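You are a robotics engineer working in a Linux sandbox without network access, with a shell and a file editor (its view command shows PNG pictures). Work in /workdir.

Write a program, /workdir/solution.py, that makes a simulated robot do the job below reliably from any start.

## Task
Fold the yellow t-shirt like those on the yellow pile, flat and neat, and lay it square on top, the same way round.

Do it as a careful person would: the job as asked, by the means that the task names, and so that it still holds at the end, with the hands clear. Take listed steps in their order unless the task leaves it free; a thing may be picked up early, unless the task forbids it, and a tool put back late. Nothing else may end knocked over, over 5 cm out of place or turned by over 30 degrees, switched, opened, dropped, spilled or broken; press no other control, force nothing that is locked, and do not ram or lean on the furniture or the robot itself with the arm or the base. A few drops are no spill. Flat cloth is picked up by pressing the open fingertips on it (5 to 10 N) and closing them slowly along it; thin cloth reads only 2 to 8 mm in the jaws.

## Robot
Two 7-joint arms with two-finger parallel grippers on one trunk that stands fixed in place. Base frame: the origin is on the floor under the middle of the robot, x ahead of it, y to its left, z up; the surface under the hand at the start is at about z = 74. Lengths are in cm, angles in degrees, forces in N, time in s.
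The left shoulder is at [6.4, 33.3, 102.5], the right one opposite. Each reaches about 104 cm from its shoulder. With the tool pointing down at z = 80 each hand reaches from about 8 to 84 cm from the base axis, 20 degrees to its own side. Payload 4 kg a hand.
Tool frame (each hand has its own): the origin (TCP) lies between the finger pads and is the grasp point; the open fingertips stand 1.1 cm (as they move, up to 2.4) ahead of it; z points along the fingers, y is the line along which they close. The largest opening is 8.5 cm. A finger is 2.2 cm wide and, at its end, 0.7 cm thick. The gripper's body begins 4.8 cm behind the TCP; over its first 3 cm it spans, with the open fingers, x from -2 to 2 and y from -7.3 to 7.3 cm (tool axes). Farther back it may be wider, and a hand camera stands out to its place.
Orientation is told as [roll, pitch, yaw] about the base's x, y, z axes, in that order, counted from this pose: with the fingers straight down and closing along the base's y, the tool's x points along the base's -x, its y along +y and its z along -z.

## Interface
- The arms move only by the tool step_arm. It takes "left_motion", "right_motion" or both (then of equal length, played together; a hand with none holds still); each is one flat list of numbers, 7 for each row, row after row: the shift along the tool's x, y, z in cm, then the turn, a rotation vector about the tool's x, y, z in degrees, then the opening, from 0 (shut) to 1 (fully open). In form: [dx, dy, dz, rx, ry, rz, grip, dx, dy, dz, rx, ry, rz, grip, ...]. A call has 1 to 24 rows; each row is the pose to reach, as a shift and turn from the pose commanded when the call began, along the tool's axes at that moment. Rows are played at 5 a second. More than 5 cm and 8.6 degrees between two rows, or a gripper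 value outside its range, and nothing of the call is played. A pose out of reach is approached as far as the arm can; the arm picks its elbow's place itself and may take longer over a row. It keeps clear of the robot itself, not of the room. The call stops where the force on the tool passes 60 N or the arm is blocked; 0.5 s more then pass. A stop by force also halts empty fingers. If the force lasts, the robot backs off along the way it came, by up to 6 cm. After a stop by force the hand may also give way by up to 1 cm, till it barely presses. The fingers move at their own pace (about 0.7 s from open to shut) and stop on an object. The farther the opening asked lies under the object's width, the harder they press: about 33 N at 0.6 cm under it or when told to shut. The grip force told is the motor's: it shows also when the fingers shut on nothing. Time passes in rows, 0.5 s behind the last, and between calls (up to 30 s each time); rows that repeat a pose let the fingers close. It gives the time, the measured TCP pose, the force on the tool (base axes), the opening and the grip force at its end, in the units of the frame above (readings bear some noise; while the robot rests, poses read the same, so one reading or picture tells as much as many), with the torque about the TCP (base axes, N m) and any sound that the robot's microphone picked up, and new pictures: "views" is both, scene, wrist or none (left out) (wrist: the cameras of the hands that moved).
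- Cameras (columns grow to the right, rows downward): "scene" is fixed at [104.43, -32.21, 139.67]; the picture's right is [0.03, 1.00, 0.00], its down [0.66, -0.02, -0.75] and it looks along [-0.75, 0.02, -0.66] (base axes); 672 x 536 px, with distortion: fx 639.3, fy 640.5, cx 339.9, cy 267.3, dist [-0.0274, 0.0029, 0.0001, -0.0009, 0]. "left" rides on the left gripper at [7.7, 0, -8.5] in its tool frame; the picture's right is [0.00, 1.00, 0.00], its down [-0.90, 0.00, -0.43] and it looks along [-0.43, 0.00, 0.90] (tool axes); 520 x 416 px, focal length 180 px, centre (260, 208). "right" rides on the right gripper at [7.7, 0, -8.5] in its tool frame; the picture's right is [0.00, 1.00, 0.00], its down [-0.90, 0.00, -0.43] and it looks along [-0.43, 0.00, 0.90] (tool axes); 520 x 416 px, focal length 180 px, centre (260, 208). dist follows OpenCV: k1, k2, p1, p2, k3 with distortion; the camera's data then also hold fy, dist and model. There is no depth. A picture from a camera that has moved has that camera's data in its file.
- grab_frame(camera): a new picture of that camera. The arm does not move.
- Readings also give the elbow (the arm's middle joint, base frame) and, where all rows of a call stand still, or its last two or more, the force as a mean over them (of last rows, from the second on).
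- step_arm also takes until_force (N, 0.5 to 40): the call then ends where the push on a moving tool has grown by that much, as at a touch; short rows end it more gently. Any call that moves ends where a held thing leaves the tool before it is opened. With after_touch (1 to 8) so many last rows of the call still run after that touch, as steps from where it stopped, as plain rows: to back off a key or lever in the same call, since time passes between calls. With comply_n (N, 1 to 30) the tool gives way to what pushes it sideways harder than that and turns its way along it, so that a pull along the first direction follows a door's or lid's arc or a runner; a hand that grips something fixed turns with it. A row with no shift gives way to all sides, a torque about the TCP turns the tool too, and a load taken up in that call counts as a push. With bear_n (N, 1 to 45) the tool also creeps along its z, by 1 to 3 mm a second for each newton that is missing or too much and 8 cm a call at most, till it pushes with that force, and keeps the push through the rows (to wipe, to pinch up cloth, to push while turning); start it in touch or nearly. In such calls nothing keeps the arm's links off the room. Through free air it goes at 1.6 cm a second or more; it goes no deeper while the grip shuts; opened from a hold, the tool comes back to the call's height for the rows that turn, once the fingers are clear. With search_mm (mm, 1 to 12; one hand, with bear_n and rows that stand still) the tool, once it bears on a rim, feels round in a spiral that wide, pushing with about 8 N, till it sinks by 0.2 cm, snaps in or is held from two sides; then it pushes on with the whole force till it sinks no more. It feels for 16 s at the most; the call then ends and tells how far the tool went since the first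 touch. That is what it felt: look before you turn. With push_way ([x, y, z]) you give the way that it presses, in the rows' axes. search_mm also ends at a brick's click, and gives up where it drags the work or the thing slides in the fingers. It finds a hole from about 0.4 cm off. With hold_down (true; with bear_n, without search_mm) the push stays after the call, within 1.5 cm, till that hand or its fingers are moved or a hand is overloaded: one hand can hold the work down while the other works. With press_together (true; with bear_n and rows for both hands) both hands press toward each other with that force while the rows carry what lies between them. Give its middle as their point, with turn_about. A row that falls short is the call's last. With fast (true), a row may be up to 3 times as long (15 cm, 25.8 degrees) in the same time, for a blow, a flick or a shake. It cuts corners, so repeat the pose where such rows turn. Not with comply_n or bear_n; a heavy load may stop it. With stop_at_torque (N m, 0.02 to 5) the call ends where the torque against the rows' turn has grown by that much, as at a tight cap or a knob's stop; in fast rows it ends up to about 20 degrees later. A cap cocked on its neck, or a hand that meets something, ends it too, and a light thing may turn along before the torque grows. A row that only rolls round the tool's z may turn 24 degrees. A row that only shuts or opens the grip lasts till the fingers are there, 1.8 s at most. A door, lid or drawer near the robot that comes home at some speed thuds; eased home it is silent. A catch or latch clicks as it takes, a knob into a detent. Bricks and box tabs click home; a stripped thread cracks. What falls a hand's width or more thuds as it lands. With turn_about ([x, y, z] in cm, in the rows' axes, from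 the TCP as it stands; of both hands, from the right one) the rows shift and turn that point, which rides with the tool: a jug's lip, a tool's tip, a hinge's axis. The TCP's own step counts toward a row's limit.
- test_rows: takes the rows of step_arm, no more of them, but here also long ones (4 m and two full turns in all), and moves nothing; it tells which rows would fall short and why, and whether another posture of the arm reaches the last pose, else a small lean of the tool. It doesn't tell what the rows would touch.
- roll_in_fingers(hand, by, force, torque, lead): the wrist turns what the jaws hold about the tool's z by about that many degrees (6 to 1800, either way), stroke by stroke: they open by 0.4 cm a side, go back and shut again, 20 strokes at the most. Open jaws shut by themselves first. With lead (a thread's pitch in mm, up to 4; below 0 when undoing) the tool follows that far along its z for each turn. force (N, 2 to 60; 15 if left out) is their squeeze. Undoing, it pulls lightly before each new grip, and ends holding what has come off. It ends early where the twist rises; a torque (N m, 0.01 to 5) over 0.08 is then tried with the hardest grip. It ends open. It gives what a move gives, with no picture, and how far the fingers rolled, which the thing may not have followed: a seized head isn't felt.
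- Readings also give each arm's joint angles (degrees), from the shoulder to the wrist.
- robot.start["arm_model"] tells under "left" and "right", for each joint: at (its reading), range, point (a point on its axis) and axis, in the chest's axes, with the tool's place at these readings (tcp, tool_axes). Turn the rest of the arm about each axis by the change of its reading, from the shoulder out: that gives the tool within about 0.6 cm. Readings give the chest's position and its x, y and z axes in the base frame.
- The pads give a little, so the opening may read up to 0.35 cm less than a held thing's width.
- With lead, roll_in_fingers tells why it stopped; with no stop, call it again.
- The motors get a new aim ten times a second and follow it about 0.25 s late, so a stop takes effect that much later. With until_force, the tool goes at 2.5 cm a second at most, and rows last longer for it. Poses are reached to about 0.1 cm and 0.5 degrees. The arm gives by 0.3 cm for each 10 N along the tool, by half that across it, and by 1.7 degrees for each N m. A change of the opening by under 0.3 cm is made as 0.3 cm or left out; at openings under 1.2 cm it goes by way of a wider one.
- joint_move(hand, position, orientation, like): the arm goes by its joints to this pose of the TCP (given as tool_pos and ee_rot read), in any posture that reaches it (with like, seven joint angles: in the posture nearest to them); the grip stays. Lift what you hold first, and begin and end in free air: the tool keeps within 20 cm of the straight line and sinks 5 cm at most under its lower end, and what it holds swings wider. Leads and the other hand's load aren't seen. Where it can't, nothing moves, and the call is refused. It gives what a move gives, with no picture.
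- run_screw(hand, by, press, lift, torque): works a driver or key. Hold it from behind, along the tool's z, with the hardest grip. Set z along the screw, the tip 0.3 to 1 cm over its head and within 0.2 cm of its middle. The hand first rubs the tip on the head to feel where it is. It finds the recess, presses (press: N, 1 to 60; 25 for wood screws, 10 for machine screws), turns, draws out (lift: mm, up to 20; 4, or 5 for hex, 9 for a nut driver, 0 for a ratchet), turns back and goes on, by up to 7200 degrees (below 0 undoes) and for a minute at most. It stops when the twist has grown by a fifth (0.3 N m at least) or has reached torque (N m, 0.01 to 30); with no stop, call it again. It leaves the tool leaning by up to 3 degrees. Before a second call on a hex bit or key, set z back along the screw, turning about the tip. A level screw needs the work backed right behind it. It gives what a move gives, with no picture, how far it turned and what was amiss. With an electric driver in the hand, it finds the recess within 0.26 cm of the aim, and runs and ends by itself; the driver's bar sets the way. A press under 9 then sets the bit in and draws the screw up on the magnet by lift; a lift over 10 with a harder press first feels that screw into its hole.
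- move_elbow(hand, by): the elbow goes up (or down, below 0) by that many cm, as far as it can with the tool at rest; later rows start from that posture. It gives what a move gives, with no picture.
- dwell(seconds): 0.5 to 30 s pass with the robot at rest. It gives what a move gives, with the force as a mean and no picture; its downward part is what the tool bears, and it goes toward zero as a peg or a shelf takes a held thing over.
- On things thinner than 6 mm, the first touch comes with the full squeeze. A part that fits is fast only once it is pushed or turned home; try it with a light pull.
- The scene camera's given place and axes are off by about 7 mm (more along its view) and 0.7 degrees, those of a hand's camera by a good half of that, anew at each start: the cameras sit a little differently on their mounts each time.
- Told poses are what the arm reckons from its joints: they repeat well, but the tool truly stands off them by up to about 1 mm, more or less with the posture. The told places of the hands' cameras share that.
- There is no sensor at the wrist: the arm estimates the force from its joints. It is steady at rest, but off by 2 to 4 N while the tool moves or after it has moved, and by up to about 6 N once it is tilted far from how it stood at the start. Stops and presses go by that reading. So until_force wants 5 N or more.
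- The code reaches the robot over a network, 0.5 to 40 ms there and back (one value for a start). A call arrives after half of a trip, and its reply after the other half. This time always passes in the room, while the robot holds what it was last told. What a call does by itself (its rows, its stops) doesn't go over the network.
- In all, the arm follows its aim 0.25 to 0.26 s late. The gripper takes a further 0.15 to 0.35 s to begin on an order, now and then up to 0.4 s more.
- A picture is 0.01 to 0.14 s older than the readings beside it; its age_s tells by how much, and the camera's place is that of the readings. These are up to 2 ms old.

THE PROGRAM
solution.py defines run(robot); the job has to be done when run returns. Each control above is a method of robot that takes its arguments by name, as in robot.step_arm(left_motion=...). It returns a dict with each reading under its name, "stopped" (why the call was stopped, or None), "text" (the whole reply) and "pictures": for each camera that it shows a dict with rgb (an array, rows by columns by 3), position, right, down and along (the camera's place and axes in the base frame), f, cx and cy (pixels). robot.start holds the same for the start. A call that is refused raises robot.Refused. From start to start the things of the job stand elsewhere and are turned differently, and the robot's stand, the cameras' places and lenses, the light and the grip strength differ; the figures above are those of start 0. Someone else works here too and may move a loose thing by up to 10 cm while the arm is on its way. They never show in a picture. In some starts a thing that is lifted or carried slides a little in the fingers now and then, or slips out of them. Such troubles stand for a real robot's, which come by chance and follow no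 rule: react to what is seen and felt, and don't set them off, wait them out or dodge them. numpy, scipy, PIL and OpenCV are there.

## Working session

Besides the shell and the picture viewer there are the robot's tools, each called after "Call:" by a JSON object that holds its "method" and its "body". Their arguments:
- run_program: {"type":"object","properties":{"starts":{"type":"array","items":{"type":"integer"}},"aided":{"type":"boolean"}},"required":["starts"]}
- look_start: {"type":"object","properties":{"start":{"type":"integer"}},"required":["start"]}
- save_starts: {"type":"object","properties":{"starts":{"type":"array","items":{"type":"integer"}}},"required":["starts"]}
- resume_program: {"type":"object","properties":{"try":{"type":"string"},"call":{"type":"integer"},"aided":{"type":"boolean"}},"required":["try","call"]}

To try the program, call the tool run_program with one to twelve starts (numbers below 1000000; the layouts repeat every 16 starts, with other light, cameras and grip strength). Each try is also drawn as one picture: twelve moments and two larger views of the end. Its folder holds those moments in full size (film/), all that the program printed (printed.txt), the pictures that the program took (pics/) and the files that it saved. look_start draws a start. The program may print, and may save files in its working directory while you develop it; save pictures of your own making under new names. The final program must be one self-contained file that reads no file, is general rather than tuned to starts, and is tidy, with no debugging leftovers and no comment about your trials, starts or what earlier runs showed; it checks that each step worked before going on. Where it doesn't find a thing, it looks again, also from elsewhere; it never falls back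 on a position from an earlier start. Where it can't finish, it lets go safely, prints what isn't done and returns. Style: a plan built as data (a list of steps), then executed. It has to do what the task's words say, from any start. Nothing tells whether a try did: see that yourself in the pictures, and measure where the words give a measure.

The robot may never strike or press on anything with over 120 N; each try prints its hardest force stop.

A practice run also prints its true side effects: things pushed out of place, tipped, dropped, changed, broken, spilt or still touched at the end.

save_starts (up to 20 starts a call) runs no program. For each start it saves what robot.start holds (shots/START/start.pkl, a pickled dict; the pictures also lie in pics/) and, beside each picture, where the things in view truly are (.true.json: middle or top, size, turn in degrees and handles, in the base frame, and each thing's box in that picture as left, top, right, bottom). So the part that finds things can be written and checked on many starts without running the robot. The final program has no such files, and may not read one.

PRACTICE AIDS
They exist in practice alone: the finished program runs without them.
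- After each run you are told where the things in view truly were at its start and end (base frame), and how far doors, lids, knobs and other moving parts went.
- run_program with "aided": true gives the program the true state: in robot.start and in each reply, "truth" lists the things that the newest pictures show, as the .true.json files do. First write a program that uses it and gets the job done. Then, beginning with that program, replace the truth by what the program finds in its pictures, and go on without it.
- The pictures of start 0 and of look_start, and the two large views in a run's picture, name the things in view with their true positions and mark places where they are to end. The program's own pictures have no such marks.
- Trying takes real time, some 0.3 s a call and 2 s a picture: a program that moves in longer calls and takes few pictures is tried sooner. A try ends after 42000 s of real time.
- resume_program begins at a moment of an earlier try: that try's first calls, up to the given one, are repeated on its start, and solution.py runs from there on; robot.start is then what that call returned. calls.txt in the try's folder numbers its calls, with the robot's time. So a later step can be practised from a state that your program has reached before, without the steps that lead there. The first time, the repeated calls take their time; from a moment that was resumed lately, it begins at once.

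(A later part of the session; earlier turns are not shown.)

```bash
cd /workdir; sed -n 900,1250p solution.py
```

```text
        room = self.room if shirt is None else np.minimum(self.room, 4 - shirt.grid.read(shirt.depth, ROOM.xy))
        for _ in range(6):
            if apart(self.pile.origin, goal.origin) < near:
                return
            self.push_pile(self.first_stroke(goal, room))
        raise Setback("the pile does not go where it is pushed")

    def return_pile(self):
        """Slides the pile back to where it stood; if it is left turned, out and back once more."""
        self.move_pile(self.home, near=3)
        turn = turn_between(self.pile.up, self.home.up)
        if abs(turn) > 18:
            self.push_pile(Frame(self.pile.at(-8, 0), turned(self.pile.up, turn.clip(-8 * CURVING, 8 * CURVING))))
            self.move_pile(self.home, near=3)
        if abs(turn_between(self.pile.up, self.home.up)) > 25:
            raise Setback("the pile stands turned against how it stood")


# ---------------------------------------------------------------- handling cloth

@dataclass
class Grip:
    """A place to pinch, and the direction from the cloth's edge inward."""
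    place: np.ndarray
    inward: np.ndarray
    headings: tuple = ()                        # where the hand may face; if given, only the outer finger gathers
    opening: float = 3.2
    least: float = 0.17                         # the opening that means a good hold


def facing(direction):
    """The headings of a hand whose jaws close across this direction."""
    return angle(direction), angle(-direction)


def ramp(drop, drag):
    """The way (distance from its end, height) along which cloth that hangs down by `drop` is laid and dragged."""
    return [(drop + drag, drop + 3), (drop - 3, drop - 4)]


class Hands(Bench):
    """Pinches, lays and lets go of cloth."""

    def __init__(self, robot):
        super().__init__(robot)
        self.taken = {}                         # each hand's pose just after its last pinch
        self.surplus = {}                       # how much more cloth it holds for having pinched again

    def holding(self):
        return [hand for hand in HANDS if self.opening[hand] == 0 and HELD <= self.width(hand) < 1.5]

    def check_hold(self, hands):
        if not set(hands) <= set(self.holding()):
            raise Setback("the cloth has slipped from the fingers")

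    def press_and_shut(self, low, shifts, clear, press):
        self.go({hand: (low[hand] + clear * UP,) for hand in low})
        before = {hand: self.push(hand) for hand in low}
        self.go({"step": 0.5, **{hand: (low[hand] - 0.9 * UP,) for hand in low}}, until_force=6)

        def deeper(hand, least):
            return self.tip(hand) - UP * np.clip((press - self.push(hand) + before[hand]) / 18, least, 0.5)

        self.go({hand: (deeper(hand, 0.15) - 0.2 * abs(self.axes(hand)[2, 0]) * UP,) for hand in low})
        deep = {hand: deeper(hand, 0) for hand in low}
        self.go({hand: (deep[hand],) for hand in low},
                {"rows": int((min(self.opening[hand] for hand in low) - 1.5) / 0.33),
                 **{hand: (deep[hand] + shifts[hand], None, 1.5) for hand in low}},
                {hand: (None, None, 0) for hand in low}, {hand: (deep[hand] + shifts[hand] + 2.5 * UP,) for hand in low})

    def pinch(self, grips, rest=0.35, clear=1.0, even=False):
        """Pinches cloth that lies `rest` high and lifts it a little. With `even`, both fingers gather at the first try,
        so that they do not drag what the cloth lies on."""
        axes = self.stances({hand: above(grip.place, rest) for hand, grip in grips.items()},
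                            {hand: grip.headings or [bearing(hand, grip.place)] for hand, grip in grips.items()}, PINCHING)
        shifts = {hand: axes[hand][:, 1] * (axes[hand][:2, 1] @ grip.inward) * bool(grip.headings) * grip.opening / 2
                  for hand, grip in grips.items()}
        for attempt in range(3):
            low = {hand: above(grip.place + 0.5 * attempt * grip.inward, rest) + heel(axes[hand]) for hand, grip in grips.items()}
            if attempt == 0:
                self.travel({hand: (low[hand] + (clear + 1 + sag(axes[hand])) * UP - 6 * axes[hand][:, 2], axes[hand], grip.opening)
                             for hand, grip in grips.items()})
            else:
                self.go({hand: (low[hand] + clear * UP,) for hand in low},
                        {hand: (None, None, grip.opening) for hand, grip in grips.items()})
            self.press_and_shut(low, dict.fromkeys(low, np.zeros(3)) if even and attempt == 0 else shifts, clear, 8 + attempt)
            self.surplus.update(dict.fromkeys(grips, min(0.9 * attempt, 1.3)))
            self.taken.update({hand: (self.tip(hand), axes[hand]) for hand in grips})
            grips = {hand: grip for hand, grip in grips.items() if self.width(hand) < (grip.least if attempt < 2 else HELD)}
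            if not grips:
                return
        raise Setback("the fingers found no hold")

    def tauten(self, most):
        """Draws the hands apart, to this span at most, until the cloth pulls, and eases off again."""
        def at(span):
            return {hand: (above(middle + sign * span / 2 * line, 11),) for hand, sign in zip(HANDS, (-1, 1))}

        left, right = (self.tip(hand)[:2] for hand in HANDS)
        middle, line = (left + right) / 2, unit(right - left)
        self.go(at(self.span()))
        taut = self.go({"step": 0.3, **at(max(most, self.span() + 1))}, until_force=5)
        self.go(at(max(self.span() - 1 - 0.8 * taut, apart(left, right))))
        self.check_hold(HANDS)

    def hang(self, ends, trail, path, rest, manner, support=0.0, pace=3.5):
        """Hangs what both hands hold at the start of a path (see ramp). Gives the legs that lay it down
        along that, so that it trails from the hands, which come to `ends`, in the direction `trail`."""
        left, right = (self.tip(hand) for hand in HANDS)
        line = ends["right"] - ends["left"]
        turn = wrap(angle(line) - angle(right - left))
        low = self.stances({hand: above(ends[hand], support + rest) for hand in HANDS},
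                           {hand: [heading_of(self.axes(hand)) + turn] for hand in HANDS}, manner)
        descent, high = [], low
        for back, height in [(0, rest), (3, rest + 2)] + path[::-1]:
            tips = {hand: above(ends[hand] + trail * back, support + height + sag(low[hand]) * (height < 8)) for hand in HANDS}
            if height > 8:
                high = self.stances(tips, {hand: [heading_of(low[hand])] for hand in HANDS}, ALOFT, high)
            descent.insert(0, {"step": pace if back else pace / 2, **{hand: (tips[hand], high[hand]) for hand in HANDS}})
        start, goal, ascent = (left + right) / 2, (tips["left"] + tips["right"]) / 2, []
        for rise, share, step in ((0.45, 0.2, 4.5), (0.95, 0.55, 4.5), (1, 1, pace + 1)):
            centre = start + (goal - start) * (share, share, rise)
            span = np.linalg.norm(line) if share == 1 else min(self.span(), np.linalg.norm(line) - 0.8)
            half = np.r_[way(angle(line) - turn * (1 - share)) * span / 2, 0]
            ascent.append({"step": step, **{hand: (centre + sign * half, between(self.axes(hand), high[hand], share))
                                            for hand, sign in zip(HANDS, (-1, 1))}})
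        self.go(*ascent, {"rows": round(11 / pace)})
        self.check_hold(HANDS)
        return descent[1:]

    def lay(self, legs):
        self.go(*legs)
        self.check_hold(HANDS)

    def let_go(self, strokes, opening=3.2):
        """Opens, the finger on the cloth's side staying where it is, smooths the pinched edge by a stroke, and rises."""
        jaws = {hand: self.axes(hand)[:, 1] * (1, 1, 0) for hand in strokes}
        wide = {hand: self.tip(hand) + jaws[hand] * (jaws[hand][:2] @ unit(strokes[hand])) * opening / 2 for hand in strokes}
        ends = {hand: wide[hand] + np.r_[strokes[hand], 0.1] for hand in strokes}
        self.go({hand: (None, None, 1.4) for hand in strokes}, {"rows": 2, **{hand: (wide[hand], None, opening) for hand in strokes}},
                {"step": 1.5, **{hand: (ends[hand],) for hand in strokes}},
                {hand: (ends[hand] + 4 * UP - 3 * self.axes(hand)[:, 2],) for hand in strokes})


# ---------------------------------------------------------------- the job

HALF = 22.2                                     # from the hem to where the sides are held for the cross fold
RIGHT, LEFT = 8.0, -6.6                         # the lines along which the halved shirt is held for its side folds
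DRAWN = 2.3                                     # how far the pinch for the left fold draws the shirt's face to the left
PATS = [(6.3, -5.5), (6.3, 4.5), (-6.3, 4.5), (-6.3, -5.5)]

# Parts of the shirt: how far from the hem they are held, how far apart at most, and what hangs lowest from them.
LEVEL = {"hem": 3.5, "shoulder": 39.0, "sleeve": 35.0}
WIDEST = {"hem": 30.5, "shoulder": 30.5, "sleeve": 42.0}
TAIL = {"hem": "sleeve", "waist": "sleeve", "sleeve": "hem", "shoulder": "hem", "neck": "hem", None: "hem"}

# Where the hands work on the shirt, in its axes: the left hand, the right hand, their height.
FLAT_STATIONS = [((-8.5, 36), (-2, -3), 0), ((-14, 1), (14, 1), 0), ((-14, 52), (14, 52), 44),
                 ((-13, 39), (13, 39), 0), ((-13, -9), (13, -9), 42), ((-14.5, HALF), (14.5, HALF), 0)]
DIAGONAL_STATIONS = [((22, 0), (-22, 0), 0), ((22, 34), (-22, 34), 30), ((22, 0), (12, 27), 0)]
HALVED_STATIONS = [((-14.5, HALF), (14.5, HALF), 0), ((-14.5, 48), (14.5, 48), 25),
                   ((RIGHT, HALF), (RIGHT, 41), 0), ((RIGHT, HALF), (RIGHT, 41), 20)]
PILE_STATIONS = [((RIGHT, -10), (RIGHT, 8), 8), ((LEFT, -10), (LEFT, 8), 6)]

# Points of the shirt's right half, and the free room that the cloth or a hand needs there.
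FLAT_ROOM = [(0, 0, 3), (BODY, 0, 3), (BODY, 15, 3), (22.5, 33, 1.5), (12, 42, 3), (0, LENGTH, 3), (4, 15, 3), (7, 29, 3),
             (14, 2, 7.5), (13, 39, 7.5), (10, 50, 0), (10, -6, 0)]
DIAGONAL_ROOM = [(23, 0, 8), (0, 0, 3), (0, 14, 3), (20, 14, 2), (10, 27, 6), (0, 28, 5)]
HALVED_ROOM = [(0, HALF - 3, 3), (BODY, HALF - 3, 2), (14.5, HALF, 7.5), (22.5, 33, 1), (8, 33, 3), (BODY, LENGTH, 3),
               (7, LENGTH, 7.5), (12, 49, 0)]


def cramping(frames, needs, room, most=np.inf):
    """A cost for shirts in these frames lacking the free room that they need."""
    return sum(over(min(need, most) - room(frames.at(sign * x, y))) ** 2 / 4 for x, y, need in needs for sign in (-1, 1))


def reaching(frames, stations):
    """A cost for the arms reaching the stations in these frames."""
    return sum(effort(hand, frames.at(*at), height) for *ats, height in stations for hand, at in zip(HANDS, ats))


def twisting(frames, stations):
    """A cost for the left hand having to face away from the frames' axis to find reach and room at the stations."""
    cost, up, twists = 0, angle(frames.up), np.arange(0, 61, 15)[:, None, None]
    for left, right, height in stations:
        left, right = above(frames.at(*left), height), above(frames.at(*right), height)
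        axes = tool(up + wrap(bearing("left", left) - up).clip(-twists, twists), np.arange(20, 51, 10)[:, None])
        gap = room_between(body("left", left, axes), body("right", right, tool(up)))
        cost = cost + ((twists / 30) ** 2 + over(strain("left", left, axes[..., 2]) + 0.5) + over(7 - gap) / 2).min((0, 1))
    return cost


def pushing(starts, ends):
    """A cost for pushing a pile between these frames, which takes two strokes unless it goes along one of its axes."""
    midway, turn = Frame(starts.origin, unit(starts.up + ends.up)), np.abs(turn_between(starts.up, ends.up))
    x, y = midway.own(ends.origin)
    cost = turn / 18 + over(turn - CURVING * np.maximum(np.abs(x), np.abs(y)))
    for along, across, axis in ((x, y, midway.right), (y, x, midway.up)):
        lean = lean_needed("right", starts.origin - 14 * np.sign(along)[..., None] * axis, 0)
        cost = cost + (np.abs(along) > np.maximum(PARKED, np.abs(across) / 5)) * (0.9 + np.abs(along) / 24 + over(lean - 6) / 3)
    return cost


class Job(Hands):
    """The steps of the plan."""

    def __init__(self, robot):
        super().__init__(robot)
        self.place = self.spot = self.parking = self.waiting = None
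        self.shirt = self.view = self.edges = self.collar = self.diagonal = None
        self.parts = {}                         # what part of the shirt each hand took last
        self.lead = None, "neck"                # where to pick the shirt up (None: by its sharpest tip), and what part that is
        self.holds = []                         # the parts by which it can be laid flatter, best first
        self.lays = 0                           # how often it has been laid so
        self.hem_next = False
        self.stacked = False                    # whether it may lie on the pile

    def rank(self, frames, stations, needs, cost, count):
        """The best frames to work in and their costs, by reach, by the room on the table and between the arms."""
        cost = (cost + reaching(frames, stations) / 3 + cramping(frames, needs, lambda xy: ROOM.read(self.room, xy))
                + 2 * cramping(frames, needs, lambda xy: ROOM.read(self.inside, xy), 3))
        best = np.argsort(cost)[:6 * count]
        frames, cost = frames[best], cost[best]
        crowds = np.array([crowding(frames.at(*left), frames.at(*right), height) for left, right, height in stations])
        cost = cost + (crowds / 3 + 2 * over(crowds - 2)).sum(0)
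        best = np.argsort(cost)[:count]
        return frames[best], cost[best]

    def best_frame(self, frames, stations, needs, cost):
        frames, cost = self.rank(frames, stations, needs, cost + cramping(frames, needs, self.pile_gap), 50)
        return frames[0]

    def frames(self, y, turns):
        """Frames with the point (0, y) anywhere on the table's near part, their collars turned so far from straight in."""
        points = ROOM.xy[::4, ::4][(self.inside[::4, ::4] > 2) & (self.room[::4, ::4] > 3)]
        points = points[apart(points, SHOULDER["left"][:2]) < 110]
        ups = np.tile(turned(self.into, turns), (len(points), 1))
        return Frame(np.repeat(points, len(turns), 0) - y * ups, ups)

    def pile_places(self, turns):
        """Frames into which the pile can be pushed, its own first, and their costs."""
        centres = ROOM.xy[::4, ::4][self.inside[::4, ::4] > 8]
        centres = np.r_[[self.pile.origin], centres[apart(centres, self.pile.origin) < 45]]
        piles = Frame(np.tile(centres, (len(turns), 1)), turned(self.pile.up, np.repeat(turns, len(centres))))
        corners = np.array([piles.at(*corner) for corner in CORNERS * self.half])
        cost = (over(26 - apart(piles.at(0, -self.half[1] - 3.3), SHOULDER["right"][:2])) ** 2 / 12
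                + over(14 - ROOM.read(self.inside, piles.origin)) ** 2 / 6 + (over(3 - ROOM.read(self.room, corners)) ** 2).sum(0))
        return piles, np.r_[0, cost[1:]]

    def choose_places(self):
        """Chooses where the pile takes the shirt, where the shirt is spread, and where the pile waits meanwhile."""
        self.view = self.shirt_view(self.shots[-1], self.pile.origin + 25 * left_of(self.into), 60, 1.5)
        self.place = self.view.centre
        parkings, cost = self.pile_places([0, -12, -24])
        beside = Frame(parkings.origin + 35 * left_of(self.into) - 28 * self.into, self.into)
        cost += (reaching(parkings, PILE_STATIONS) + twisting(parkings, PILE_STATIONS) + pushing(parkings, self.pile) / 2
                 + cramping(beside, HALVED_ROOM, lambda xy: ROOM.read(self.room, xy)) / 4
                 + over(lean_needed("right", beside.at(RIGHT, 36), 0).clip(0, 60) - 8) / 5)
        waitings, waiting_cost = self.pile_places([0])
        onward = cost + pushing(waitings[:, None], parkings) / 2
        trip = pushing(self.pile, waitings)
        spots, spot_cost = self.rank(self.frames(LENGTH / 2, np.arange(0, 151, 5)), FLAT_STATIONS, FLAT_ROOM, 0, 600)
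        cost = (spot_cost[:, None] + waiting_cost + trip + onward.min(1)
                + cramping(spots, FLAT_ROOM, lambda xy: self.pile_gap(xy[:, None], waitings))
                + over(2 - self.pile_gap(self.view.rim[::6, None], waitings).min(0)) ** 2 / 2 * (trip > 0))
        spot, waiting = np.unravel_index(np.argmin(cost), cost.shape)
        self.spot, self.waiting, self.parking = spots[spot], waitings[waiting], parkings[np.argmin(onward[waiting])]

    def place_is_clear(self):
        return apart(self.pile.origin, self.waiting.origin) < PARKED

    def clear_place(self):
        """Slides the pile to where it waits, unless it is there."""
        self.move_pile(self.waiting, self.view)

    def look_at_shirt(self, height=52, level=0.4):
        self.view = self.shirt_view(self.look(self.place, height), self.place, height=level)
        return self.view

    def find_shirt(self):
        for attempt in range(5):
            place = self.place if attempt == 0 else self.spot.at(0, LENGTH / 2) + 20 * (attempt - 1) / 3 * way(120 * attempt)
            with suppress(Setback):
                view = self.shirt_view(self.look(place, 40 if attempt == 0 else 55), place, 60)
                self.place = view.centre
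                return view if apart(view.centre, place) < 8 else self.look_at_shirt(46)
        self.stacked = self.edges is not None
        raise Setback("the shirt is not on the table")

    def take(self, part, grips, **manner):
        self.parts.update(dict.fromkeys(grips, part))
        self.pinch(grips, **manner)

    def pick_up(self):
        """The right hand takes the shirt off the pile, or off the table."""
        stacked, self.stacked = self.stacked, False
        if stacked:
            self.travel({"left": self.rest_pose("left")})
            self.take("neck", {"right": Grip(self.pile.at(NECK + 0.8, 8.3), -self.pile.up, opening=3.0)}, rest=self.top + 1, clear=3.5)
            self.go({"right": (self.tip("right") + 25 * UP,)})
            return
        view, (place, part) = self.find_shirt(), self.lead
        scores = view.sharpness() if place is None else -apart(view.rim, place) / 20
        point, inward = view.grip(scores - over(effort("right", view.rim) - 2) / 10 - over(5 - self.free(view.rim)) / 30
                                  - over(1.5 - ROOM.read(self.inside, view.rim)))
        self.take(part, {"right": Grip(point + 1.8 * inward, inward, opening=3.5)}, clear=2.5)

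    def draw_out(self, tries=4):
        """Hangs the shirt from one hand and draws it out on the table; the other hand takes its far end.
        Unless the hands then hold the ends of a diagonal, the same is done again from that end."""
        if not tries:
            raise Setback("the shirt does not hang out to its length")
        holder = self.holding()[0]
        taker, part = other(holder), self.parts[holder]
        first, last = (self.spot.at(-10, 47), self.spot.at(-2, -3))[::1 if holder == "right" else -1]
        top, tail = above(first, 52), first + 0.22 * (last - first)
        self.place, self.lead, self.lays = self.spot.at(0, LENGTH / 2), (None, None), 0
        self.stacked, self.overlap = False, np.zeros(2)
        self.go({holder: (above(self.tip(holder)[:2], np.clip(self.tip(holder)[2] - TABLE_Z + 14, 0, 52)),)},
                {holder: (top, tool(bearing(holder, top)))}, {"rows": 2}, {holder: (above(last, 11), tool(bearing(holder, last)))})
        self.check_hold([holder])
        self.travel({taker: view_pose(taker, tail, 30)})
        view = self.shirt_view(self.picture(taker), tail, 36)
        point, inward = view.grip(apart(view.rim, last) - over(effort(taker, view.rim) - 3)
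                                  - 5 * over(0.5 - ROOM.read(self.inside, view.rim)))
        if effort(taker, point) > 50:
            raise Setback("the shirt's far end is out of reach")
        bundled = apart(point, last) < max(29, apart(view.rim, last).max() - 5)
        again = bundled or part not in ("neck", "sleeve", "hem")
        if again:
            self.clear([holder])
        self.take(None if bundled else TAIL[part], {taker: Grip(point + 1.8 * inward, inward, opening=3.5)})
        if again:
            self.draw_out(tries - 1)

    def lay_diagonal(self):
        """Lays the shirt down by its diagonal, and the right hand lets go."""
        self.tauten(min(self.span() + 8, 45))
        x, y, turn = (a.ravel() for a in np.meshgrid(np.arange(-14, 23, 3), np.arange(14, 48, 3), np.arange(-70, 31, 10)))
        self.diagonal = frame = self.best_frame(Frame(self.spot.at(x, y), way(angle(-self.spot.up) + turn)), DIAGONAL_STATIONS,
                                                DIAGONAL_ROOM, np.hypot(x - 10, y - 26) / 15 + np.abs(turn + 20) / 30)
        ends = {"left": frame.at(self.span() / 2, 0), "right": frame.at(-self.span() / 2, 0)}
        self.lay(self.hang(ends, frame.up, ramp(27, 7), 1.3, LOOSE))
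        self.let_go({"right": -frame.up})
        self.place, self.lead = frame.at(4, 15), (ends["right"], self.parts["right"])

    def open_out(self):
        """Takes the rim that lies farthest from the diagonal, and lays the shirt by that and by what the left hand holds.
        Where the diagonal ends at the neck, these are the corners of the hem."""
        frame, held, by_neck = self.diagonal, self.tip("left")[:2], self.parts["right"] == "neck"
```

```bash
cd /workdir; sed -n 1250,1591p solution.py
```

```text
        frame, held, by_neck = self.diagonal, self.tip("left")[:2], self.parts["right"] == "neck"
        view = self.look_at_shirt(44)
        x, y = frame.own(view.rim)
        point, inward = view.grip(0.94 * y + 0.34 * x - 9 * over(apart(view.rim, held) - 34) - over(effort("right", view.rim) - 3))
        self.hem_next = not by_neck
        if not by_neck and view.area(view.mask) > 950:
            return self.clear(["left"])
        if apart(point, held) < 16.5 or frame.own(point)[1] < 12 or ROOM.read(self.inside, point) < 0:
            raise Setback("no second corner shows")
        self.take("hem" if by_neck else None, {"right": Grip(point + 2 * inward, inward, opening=3.5)})
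        self.lay_flat("hem")

    def lay_flat(self, part):
        """Lays the shirt, held by its hem or by its top, on the working place."""
        self.tauten(max(WIDEST[part], self.span() + 3.5))
        y, half = LEVEL[part], self.span() / 2
        trail = self.spot.up if part == "hem" else -self.spot.up
        self.place = self.spot.at(0, LENGTH / 2)
        ends = {"left": self.spot.at(-half, y), "right": self.spot.at(half, y)}
        self.lay(self.hang(ends, trail, ramp(max(y + 1.7, LENGTH - y), 8), 0.9, LOOSE))
        self.let_go({hand: -1.5 * trail for hand in HANDS})

    def end_grips(self, part):
        """Grips on the corners of the hem, the shoulders or the sleeves, and a cost for laying the shirt by them."""
        view, grips = self.view, {}
        x, y = self.shirt.own(view.rim)
        for hand, side in zip(HANDS, (-x, x)):
            scores = {"hem": np.minimum(side, BODY + 2) - y, "shoulder": side + 0.75 * y - 3 * over(side - 14.5),
                      "sleeve": side - 0.3 * np.abs(y - 33) - over(26 - y)}[part]
            point, inward = view.grip(scores - 9 * over(1 - ROOM.read(self.inside, view.rim)))
            grips[hand] = Grip(point + 2.3 * inward, inward, facing(self.shirt.right), 3.0)
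        left, right = (grips[hand].place for hand in HANDS)
        return grips, (effort("left", left) / 3 + effort("right", right) / 3 + over(20 - apart(left, right))
                       + 3 * max(crowding(left, right, height) for height in (0, 11))
                       + over(abs(wrap(angle(right - left) - angle(self.spot.right))) - 110))

    def lies_flat(self, misfit, slack):
        """Whether the shirt lies spread and face up."""
        view, upper = self.view, flat_shape()[1] > 15
        return view.area(view.print) > 76 and abs(wrap(angle(self.shirt.up) - angle(self.spot.up))) < 45 and slack > max(
            np.abs(misfit[upper]).mean() / 0.45, np.abs(misfit[upper]).max() / 1.3, np.abs(misfit[~upper]).mean() / 0.9,
            apart(self.shirt.at(0, PRINT), view.emblem) / 1.3, self.wrinkles(view, self.shirt, 2 * BODY, 20, 39) / 0.2)

    def see_open(self):
        """Looks whether the shirt lies flat, and if not, by what it can be laid flatter or else picked up."""
        self.clear_place()
        view, self.holds = self.look_at_shirt(), []
        self.shirt, misfit = view.fit_spread(self.spot.up)
        self.place, area = view.centre, view.area(view.mask)
        self.lead = (self.shirt.at(6.5 if view.face_up else -6.5, 43), "neck") if area > 880 else (None, None)
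        if self.lies_flat(misfit, 1 + 0.15 * self.lays):
            return
        if area < 880 or area > 1100 and not view.face_up:
            raise Setback("the shirt does not lie open and face up")
        left, right = (grip.place for grip in self.end_grips("shoulder")[0].values())
        top = "shoulder" if apart(left, right) > (20 if self.lays == 0 else 22) else "sleeve"
        parts = ("hem", top) if self.hem_next else (top, "hem")
        self.holds = [part for part in parts[:1 if self.lays else 2] if self.end_grips(part)[1] < 9]
        if not self.holds or self.lays >= (3 if abs(self.shirt.own(view.emblem)[0]) > 3 else 6):
            raise Setback("the shirt does not come to lie flat")

    def spread(self):
        """Lays the shirt by its top and its hem in turn until it lies flat.
        Only a wide hold at the top brings the side seams to its edges."""
        while self.holds:
            part, self.lays = self.holds[0], self.lays + 1
            self.take(part, self.end_grips(part)[0])
            self.lay_flat(part)
            self.hem_next = part != "hem" and self.span() > 25
            self.see_open()

    def halved_place(self):
        """Where the halved shirt is to lie: clear of the pile, and turned so that the left hand twists little to and from there."""
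        def twist(frame, *held):
            return angle(frame.up) - bearing("left", frame.at(*held))

        frames, parked = self.frames(33, np.arange(-30, 101, 5)), self.parking
        cost = (cramping(frames, HALVED_ROOM, lambda xy: self.pile_gap(xy, parked) - 2)
                + (wrap(twist(frames, -BODY, HALF) - twist(self.shirt, -BODY, HALF)) / 75) ** 2
                + (wrap(twist(frames, RIGHT, HALF) - twist(parked, RIGHT, -10)) / 45) ** 2
                + apart(frames.at(0, 33), self.place) / 40 + lean_needed("right", frames.at(RIGHT, 42), 0).clip(0) / 8)
        return self.best_frame(frames, HALVED_STATIONS, HALVED_ROOM, cost)

    def fold_half(self):
        """Hangs the shirt by the middles of its sides and lays it down, the hem's half underneath."""
        flat, self.shirt = self.shirt, self.halved_place()
        middle = flat.at(0, flat.own(self.view.emblem)[1] - PRINT + HALF)
        headings = facing(way(angle(flat.right) - 0.35 * wrap(angle(self.shirt.up) - angle(flat.up))))
        self.take("waist", {hand: Grip(middle + out * (min(self.view.extent(middle, out), BODY + 1) - 1.7), -out, headings)
                            for hand, out in zip(HANDS, (-flat.right, flat.right))})
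        half, trail = self.span() / 2 + 1, self.shirt.up
        ends = {"left": self.shirt.at(-half, HALF), "right": self.shirt.at(half, HALF)}
        self.lay(self.hang(ends, trail, ramp(HALF, 4), 1.1, LAYING))
        self.let_go({hand: -1.5 * trail for hand in HANDS})
        self.place = self.shirt.at(0, 33)

    def see_halved(self):
        """Finds the halved shirt's axes from its fold and its print. If it does not lie well, it is opened again by its sleeves."""
        view = self.look_at_shirt(40, 0.6)
        if view.area(view.print) < 50:
            raise Setback("the halved shirt does not show its print")
        fold, _, misfit = view.fit(lambda: both_sides(((1, 0), (13, 0), 6)), Frame(view.emblem - 4.5 * self.shirt.up, self.shirt.up))
        x, y = fold.own(view.grid.xy[view.print])
        self.shirt = shirt = Frame(fold.at(x.mean(), y.max() - EARS), fold.up)
        self.place, self.collar, near = shirt.at(0, 33), view.collar(shirt), EARS - y.max()
        far = [view.extent(shirt.at(at, 0), shirt.up) for at in (-13, LEFT, RIGHT, 13)]
        sides = [view.extent(shirt.at(0, near + 2), out) for out in (-shirt.right, shirt.right)]
        self.edges = near, max(LENGTH - 0.3, far[1], far[2])
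        hem_shows = max(far[0], far[3]) > 2 * near - 2.4
        if (abs(near - 21.3) > 2.1 or not hem_shows or min(far) < 37.5 or max(far) > LENGTH + 2.5 or min(sides) < BODY - 3
                or np.abs(misfit).mean() > 0.8 or self.wrinkles(view, shirt, 20, near + 1, 39) > 0.4):
            grips, cost = self.end_grips("sleeve")
            self.hem_next, self.lays = True, 1
            if cost < 9:
                self.clear_place()
                self.take("sleeve", grips)
                self.lay_flat("sleeve")
            raise Setback("the halves did not lie neatly on each other")

    def fetch_pile(self):
        """Measures the pile anew, for someone may have moved it, and slides it into the reach of both hands."""
        before = self.pile
        self.measure_pile(before)
        if apart(self.pile.origin, before.origin) > 3:
            self.home = Frame(self.home.origin + self.pile.origin - before.origin,
                              turned(self.home.up, turn_between(before.up, self.pile.up)))
        self.move_pile(self.parking, self.view, 3.5)

    def line_ends(self, left_x, right_x, margin):
        """Both ends of a side fold's line: at the cross fold, and at the shoulder, a margin inside the hem that lies underneath."""
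        near = self.edges[0]
        return self.shirt.at(left_x, near + 1.5), self.shirt.at(right_x, np.clip(2 * near, 40.5, 43.1) - margin)

    def take_halved(self):
        """Pinches the line of the right side fold through all layers."""
        self.see_halved()
        shirt, (left, right) = self.shirt, self.line_ends(RIGHT, RIGHT + self.collar, 1.9)
        planned = self.stances({hand: above(self.pile.at(*at), self.top + 2) for hand, at in zip(HANDS, PILE_STATIONS[0])},
                               {"left": facing(self.pile.up)[:1], "right": facing(self.pile.up)}, STACKING)
        headings = {hand: [heading_of(planned[hand]) + angle(right - left) - angle(self.pile.up)] for hand in HANDS}
        self.take("waist", {"left": Grip(left, shirt.up, headings["left"], 3.6, 0.27),
                            "right": Grip(right, -shirt.up, headings["right"], 4.0, 0.27)}, rest=0.6)
        self.parts["right"] = None

    def fold_right(self):
        """Lays the shirt on the pile from the left, so that its right side comes to lie under it."""
        levels = np.array([self.shirt.own(self.tip(hand)[:2])[1] for hand in HANDS]) - np.mean(self.edges) + 0.7
        self.stacked = True
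        ends = {hand: self.pile.at(RIGHT - self.surplus[hand], y) for hand, y in zip(HANDS, levels)}
        self.lay(self.hang(ends, -self.pile.right, [(27, 24), (19, 18)], 2.0, STACKING, self.top, 2.5))
        self.let_go({hand: 1.5 * self.pile.right for hand in HANDS})

    def find_on_pile(self, view, offset=0.0):
        """Finds the shirt's axes on the pile, and gives how far its print and collar lie from their places."""
        if not view.face_up:
            raise Setback("the shirt's print does not show on the pile")
        x, y = self.pile.own(view.grid.xy[view.print])
        self.shirt = Frame(self.pile.at(x.mean(), y.max() - EARS), self.pile.up)
        self.collar = view.collar(self.shirt)
        return max(abs(x.mean() - offset), abs(x.mean() + self.collar - offset), abs(y.max() - EARS + np.mean(self.edges)))

    def check_right(self):
        view = self.pile_view(self.look(self.pile.origin, self.top + 34), self.pile.origin, self.top + 1.2)
        x = self.pile.own(view.rim)[0]
        if self.find_on_pile(view, DRAWN - 0.4) > 3.2 or x.max() > self.half[0] + 4 or x.min() > -self.half[0] - 1.5:
            raise Setback("the shirt's face does not lie on the pile with its left side hanging over")

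    def follow_pile(self):
        """The pinch for the left fold may slide the pile, or swivel it about the right hand. While the shirt's left side
        is raised, the pile's left edge shows by how much; its rounding and taper and the camera's error are allowed for."""
        pile, levels, height = self.pile, np.arange(-8, 1.5), self.top - 0.7
        with suppress(Setback):
            shot = self.picture("left")
            view = self.pile_view(shot, pile.origin, height)
            gaps = np.array([self.half[0] - view.extent(pile.at(0, y), -pile.right) for y in levels])
            seen = (gaps > -2) & (gaps < 5) & in_picture(shot, above(pile.at(gaps - self.half[0] - 1, levels), height))
            if seen.sum() > 5:
                swivel, level = np.clip(-np.degrees(theilslopes(gaps[seen], levels[seen])[0]) - 4, 0, 12), np.median(levels[seen])
                slide, up = max(np.median(gaps[seen]) - 1.5, np.radians(swivel) * (7 - level)), turned(pile.up, swivel)
                self.pile = Frame(Frame(pile.at(LEFT + slide, level), up).at(-LEFT, -level), up)

    def fold_left(self):
        """Pinches the line of the left side fold, raises it until that side hangs free, and lays it back."""
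        pile, x = self.pile, LEFT - min(self.pile.own(self.shirt.origin)[0], DRAWN)
        self.take(None, {hand: Grip(place, pile.right, facing(pile.up), 2 * DRAWN, least)
                         for hand, place, least in zip(HANDS, self.line_ends(x, x, 3.2), (0.27, 0.38))},
                  rest=self.top + 0.6, clear=2, even=True)
        ends = {hand: (LEFT + 0.15 + self.surplus[hand], pile.own(self.tip(hand)[:2])[1]) for hand in HANDS}
        legs = self.hang({hand: pile.at(*end) for hand, end in ends.items()}, pile.right + 0.15 * pile.up,
                         [(14.6, 14.6), (7.8, 9.8)], 2.0, STACKING, self.top, 2.5)
        self.follow_pile()
        shifts = {hand: np.r_[self.pile.at(*end) - pile.at(*end), 0] for hand, end in ends.items()}
        self.lay([{**leg, **{hand: (leg[hand][0] + shifts[hand], leg[hand][1]) for hand in HANDS}} for leg in legs])
        self.let_go({hand: -1.5 * self.pile.right for hand in HANDS})

    def overhangs(self, view):
        """For each point of the rim, how far it lies outside the pile's sides and outside its ends."""
        return np.abs(self.pile.own(view.rim)).T - self.half

    def tuck(self):
        """Pushes what sticks out back over the pile, with the fingertips just above the pile's top."""
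        pile = self.pile
        for _ in range(3):
            view = self.pile_view(self.look(pile.origin, self.top + 34), pile.origin, self.top + 1.5)
            beyond = self.overhangs(view)
            out, axis = beyond.max(), np.argmax(beyond.max(0))
            if not 1 < out < 5:
                return
            side = (pile.right, pile.up)[axis]
            farthest = view.rim[beyond[:, axis] > beyond[:, axis].max() - 0.4]
            outward = side * np.sign((farthest[0] - pile.origin) @ side)
            point = np.median(farthest[(farthest - pile.origin) @ outward > 0], 0)
            start, edge, end = (point + (ahead + 1.1) * outward for ahead in (1.8, 1 - out, -0.8 - out))
            axes = self.stances({"right": above(start, self.top - 0.5)}, {"right": facing(outward)}, PINCHING)["right"]
            level = self.top + 0.35 + 1.1 * abs(axes[2, 0])
            self.travel({"right": (above(start, self.top + 13), axes, 2.2)})
            self.go({"right": (above(start, self.top + 2.5),)})
            if self.go({"right": (above(start, level - 0.8),), "step": 0.5}, until_force=8):
                self.back_off(5 * UP)
                raise Setback("there is no room for the fingers beside the pile")
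            self.go({"right": (above(edge, level),), "step": 0.5}, {"right": (above(end, level),), "step": 0.5}, until_force=7)
            self.back_off(np.r_[2 * outward, 1])

    def pat(self):
        """Pats the side folds flat, and feels that the shirt is there."""
        points, felt = [self.pile.at(*at) for at in PATS], []
        axes = self.stances({"right": above(points[1], self.top + 2)}, {"right": facing(self.pile.right)}, PINCHING)["right"]
        self.travel({"right": (above(points[0], self.top + 14), axes, 6.5), "left": self.rest_pose("left")})
        for point in points:
            self.go({"right": (above(self.tip("right")[:2], self.top + 7),)}, {"right": (above(point, self.top + 7),)},
                    {"right": (above(point, self.top + 4.5),)})
            self.go({"right": (above(point, self.top - 1),), "step": 0.5}, until_force=6)
            felt.append(self.tip("right")[2] + 0.55 - TABLE_Z - self.top)   # open fingers are a little shorter
            self.back_off(5 * UP)
        self.go({"right": (self.tip("right") + 4 * UP,)})
        self.stacked = max(felt) > 0.5
        if min(felt) < 0.3:
            raise Setback("the shirt does not cover the pile")

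    def check_stack(self):
        pile, self.overlap = self.pile, np.zeros(2)
        view = self.pile_view(self.measure_pile(pile), pile.origin, self.top + 1.5)
        self.overlap, self.pile = np.array(pile.own(self.pile.origin)), pile
        if self.find_on_pile(view) > 3 or self.overhangs(view).max() > 1.9 or self.wrinkles(view, pile, *FACE) > 0.45:
            raise Setback("the shirt does not lie neatly on the pile")

    def carrier(self, height):
        """A hand that holds the shirt above this height, by a known part if possible."""
        hands = [hand for hand in HANDS[::-1] if hand in self.holding() and self.tip(hand)[2] > TABLE_Z + height]
        return max(hands, key=lambda hand: self.parts[hand] is not None, default=None)

    def clear(self, hands):
        """Opens these hands and takes them out of the way."""
        shut = {hand: np.zeros(2) for hand in hands if self.opening[hand] == 0}
        if shut:
            self.let_go(shut)
        if self.into is not None:
            self.travel({hand: self.rest_pose(hand) for hand in hands})

    def recover(self, carrier):
        """After a setback: clears the hands, but for one that is to carry on with the shirt."""
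        back = {hand: self.taken[hand] for hand in self.holding()
                if hand in self.taken and 3 < apart(self.tip(hand), self.taken[hand][0]) < 22}
        if back and not carrier:
            with suppress(Setback):
                self.go(back)
        for _ in range(3):
            with suppress(Setback):
                self.straighten(HANDS, 45)
                return self.clear([hand for hand in HANDS if hand != carrier])

    def put_down(self, hand):
        """Lays down the shirt that hangs from a hand."""
        top, end = above(self.spot.at(-4, 42), 50), above(self.spot.at(-8, 10), 6)
        with suppress(Setback):
            self.go({hand: (above(self.tip(hand)[:2], 45),)}, {hand: (top, tool(bearing(hand, top)))},
                    {hand: (end, tool(bearing(hand, end)))})
        self.recover(None)


@dataclass
class Step:
    aim: str
    action: Callable
    fallback: str                               # the step to go back to when this one does not work out
    carry: float = 16                           # a hand that then holds the shirt higher than this draws it out anew


PLAN = [
    Step("map the table", Job.survey, "map the table"),
    Step("find the pile", Job.find_pile, "map the table"),
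    Step("choose the working place", Job.choose_places, "map the table"),
    Step("clear the working place", Job.clear_place, "clear the working place"),
    Step("pick up the shirt", Job.pick_up, "pick up the shirt"),
    Step("draw the shirt out", Job.draw_out, "pick up the shirt", carry=1),
    Step("lay the shirt by its diagonal", Job.lay_diagonal, "pick up the shirt", carry=0),
    Step("open the shirt out", Job.open_out, "pick up the shirt"),
    Step("see how the shirt lies", Job.see_open, "pick up the shirt"),
    Step("spread the shirt", Job.spread, "see how the shirt lies"),
    Step("fold the shirt in half", Job.fold_half, "see how the shirt lies"),
    Step("check the halved shirt", Job.see_halved, "see how the shirt lies"),
    Step("bring the pile in reach of both hands", Job.fetch_pile, "bring the pile in reach of both hands"),
    Step("take the halved shirt", Job.take_halved, "check the halved shirt"),
    Step("lay the shirt on the pile with its right side under", Job.fold_right, "check the first side fold", carry=12),
    Step("check the first side fold", Job.check_right, "clear the working place"),
    Step("fold the left side under", Job.fold_left, "check the first side fold", carry=np.inf),
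    Step("tuck in what sticks out", Job.tuck, "pat the shirt flat"),
    Step("pat the shirt flat", Job.pat, "clear the working place"),
    Step("check the shirt on the pile", Job.check_stack, "clear the working place"),
    Step("put the pile back", Job.return_pile, "put the pile back"),
]
MOST_SETBACKS, MOST_SECONDS = 12, 700


def run(robot):
    job, aims = Job(robot), [step.aim for step in PLAN]
    at, failed = 0, []
    while at < len(PLAN):
        step = PLAN[at]
        try:
            step.action(job)
            at += 1
        except (Setback, ValueError, IndexError, KeyError, TypeError) as trouble:
            print(f"Could not {step.aim}: {trouble}.")
            failed.append(step.aim)
            spent = len(failed) > MOST_SETBACKS or job.state["clock"] > MOST_SECONDS
            carrier = job.carrier(step.carry)
            job.recover(carrier)
            if carrier and (spent or failed[-3:] == [step.aim] * 3 or not job.place_is_clear()):
                job.put_down(carrier)
                at = aims.index("clear the working place")
            else:
                at = aims.index("draw the shirt out" if carrier else step.fallback)
            if spent:
                at = min(at, aims.index(step.aim)) if carrier else aims.index(step.aim)
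                break
    undone = aims[at:]
    if undone and job.home is not None:
        with suppress(Setback):
            job.return_pile()
            undone.pop()
    print("Not done: " + "; ".join(undone) + "." if undone else "The shirt lies folded on the pile.")
```

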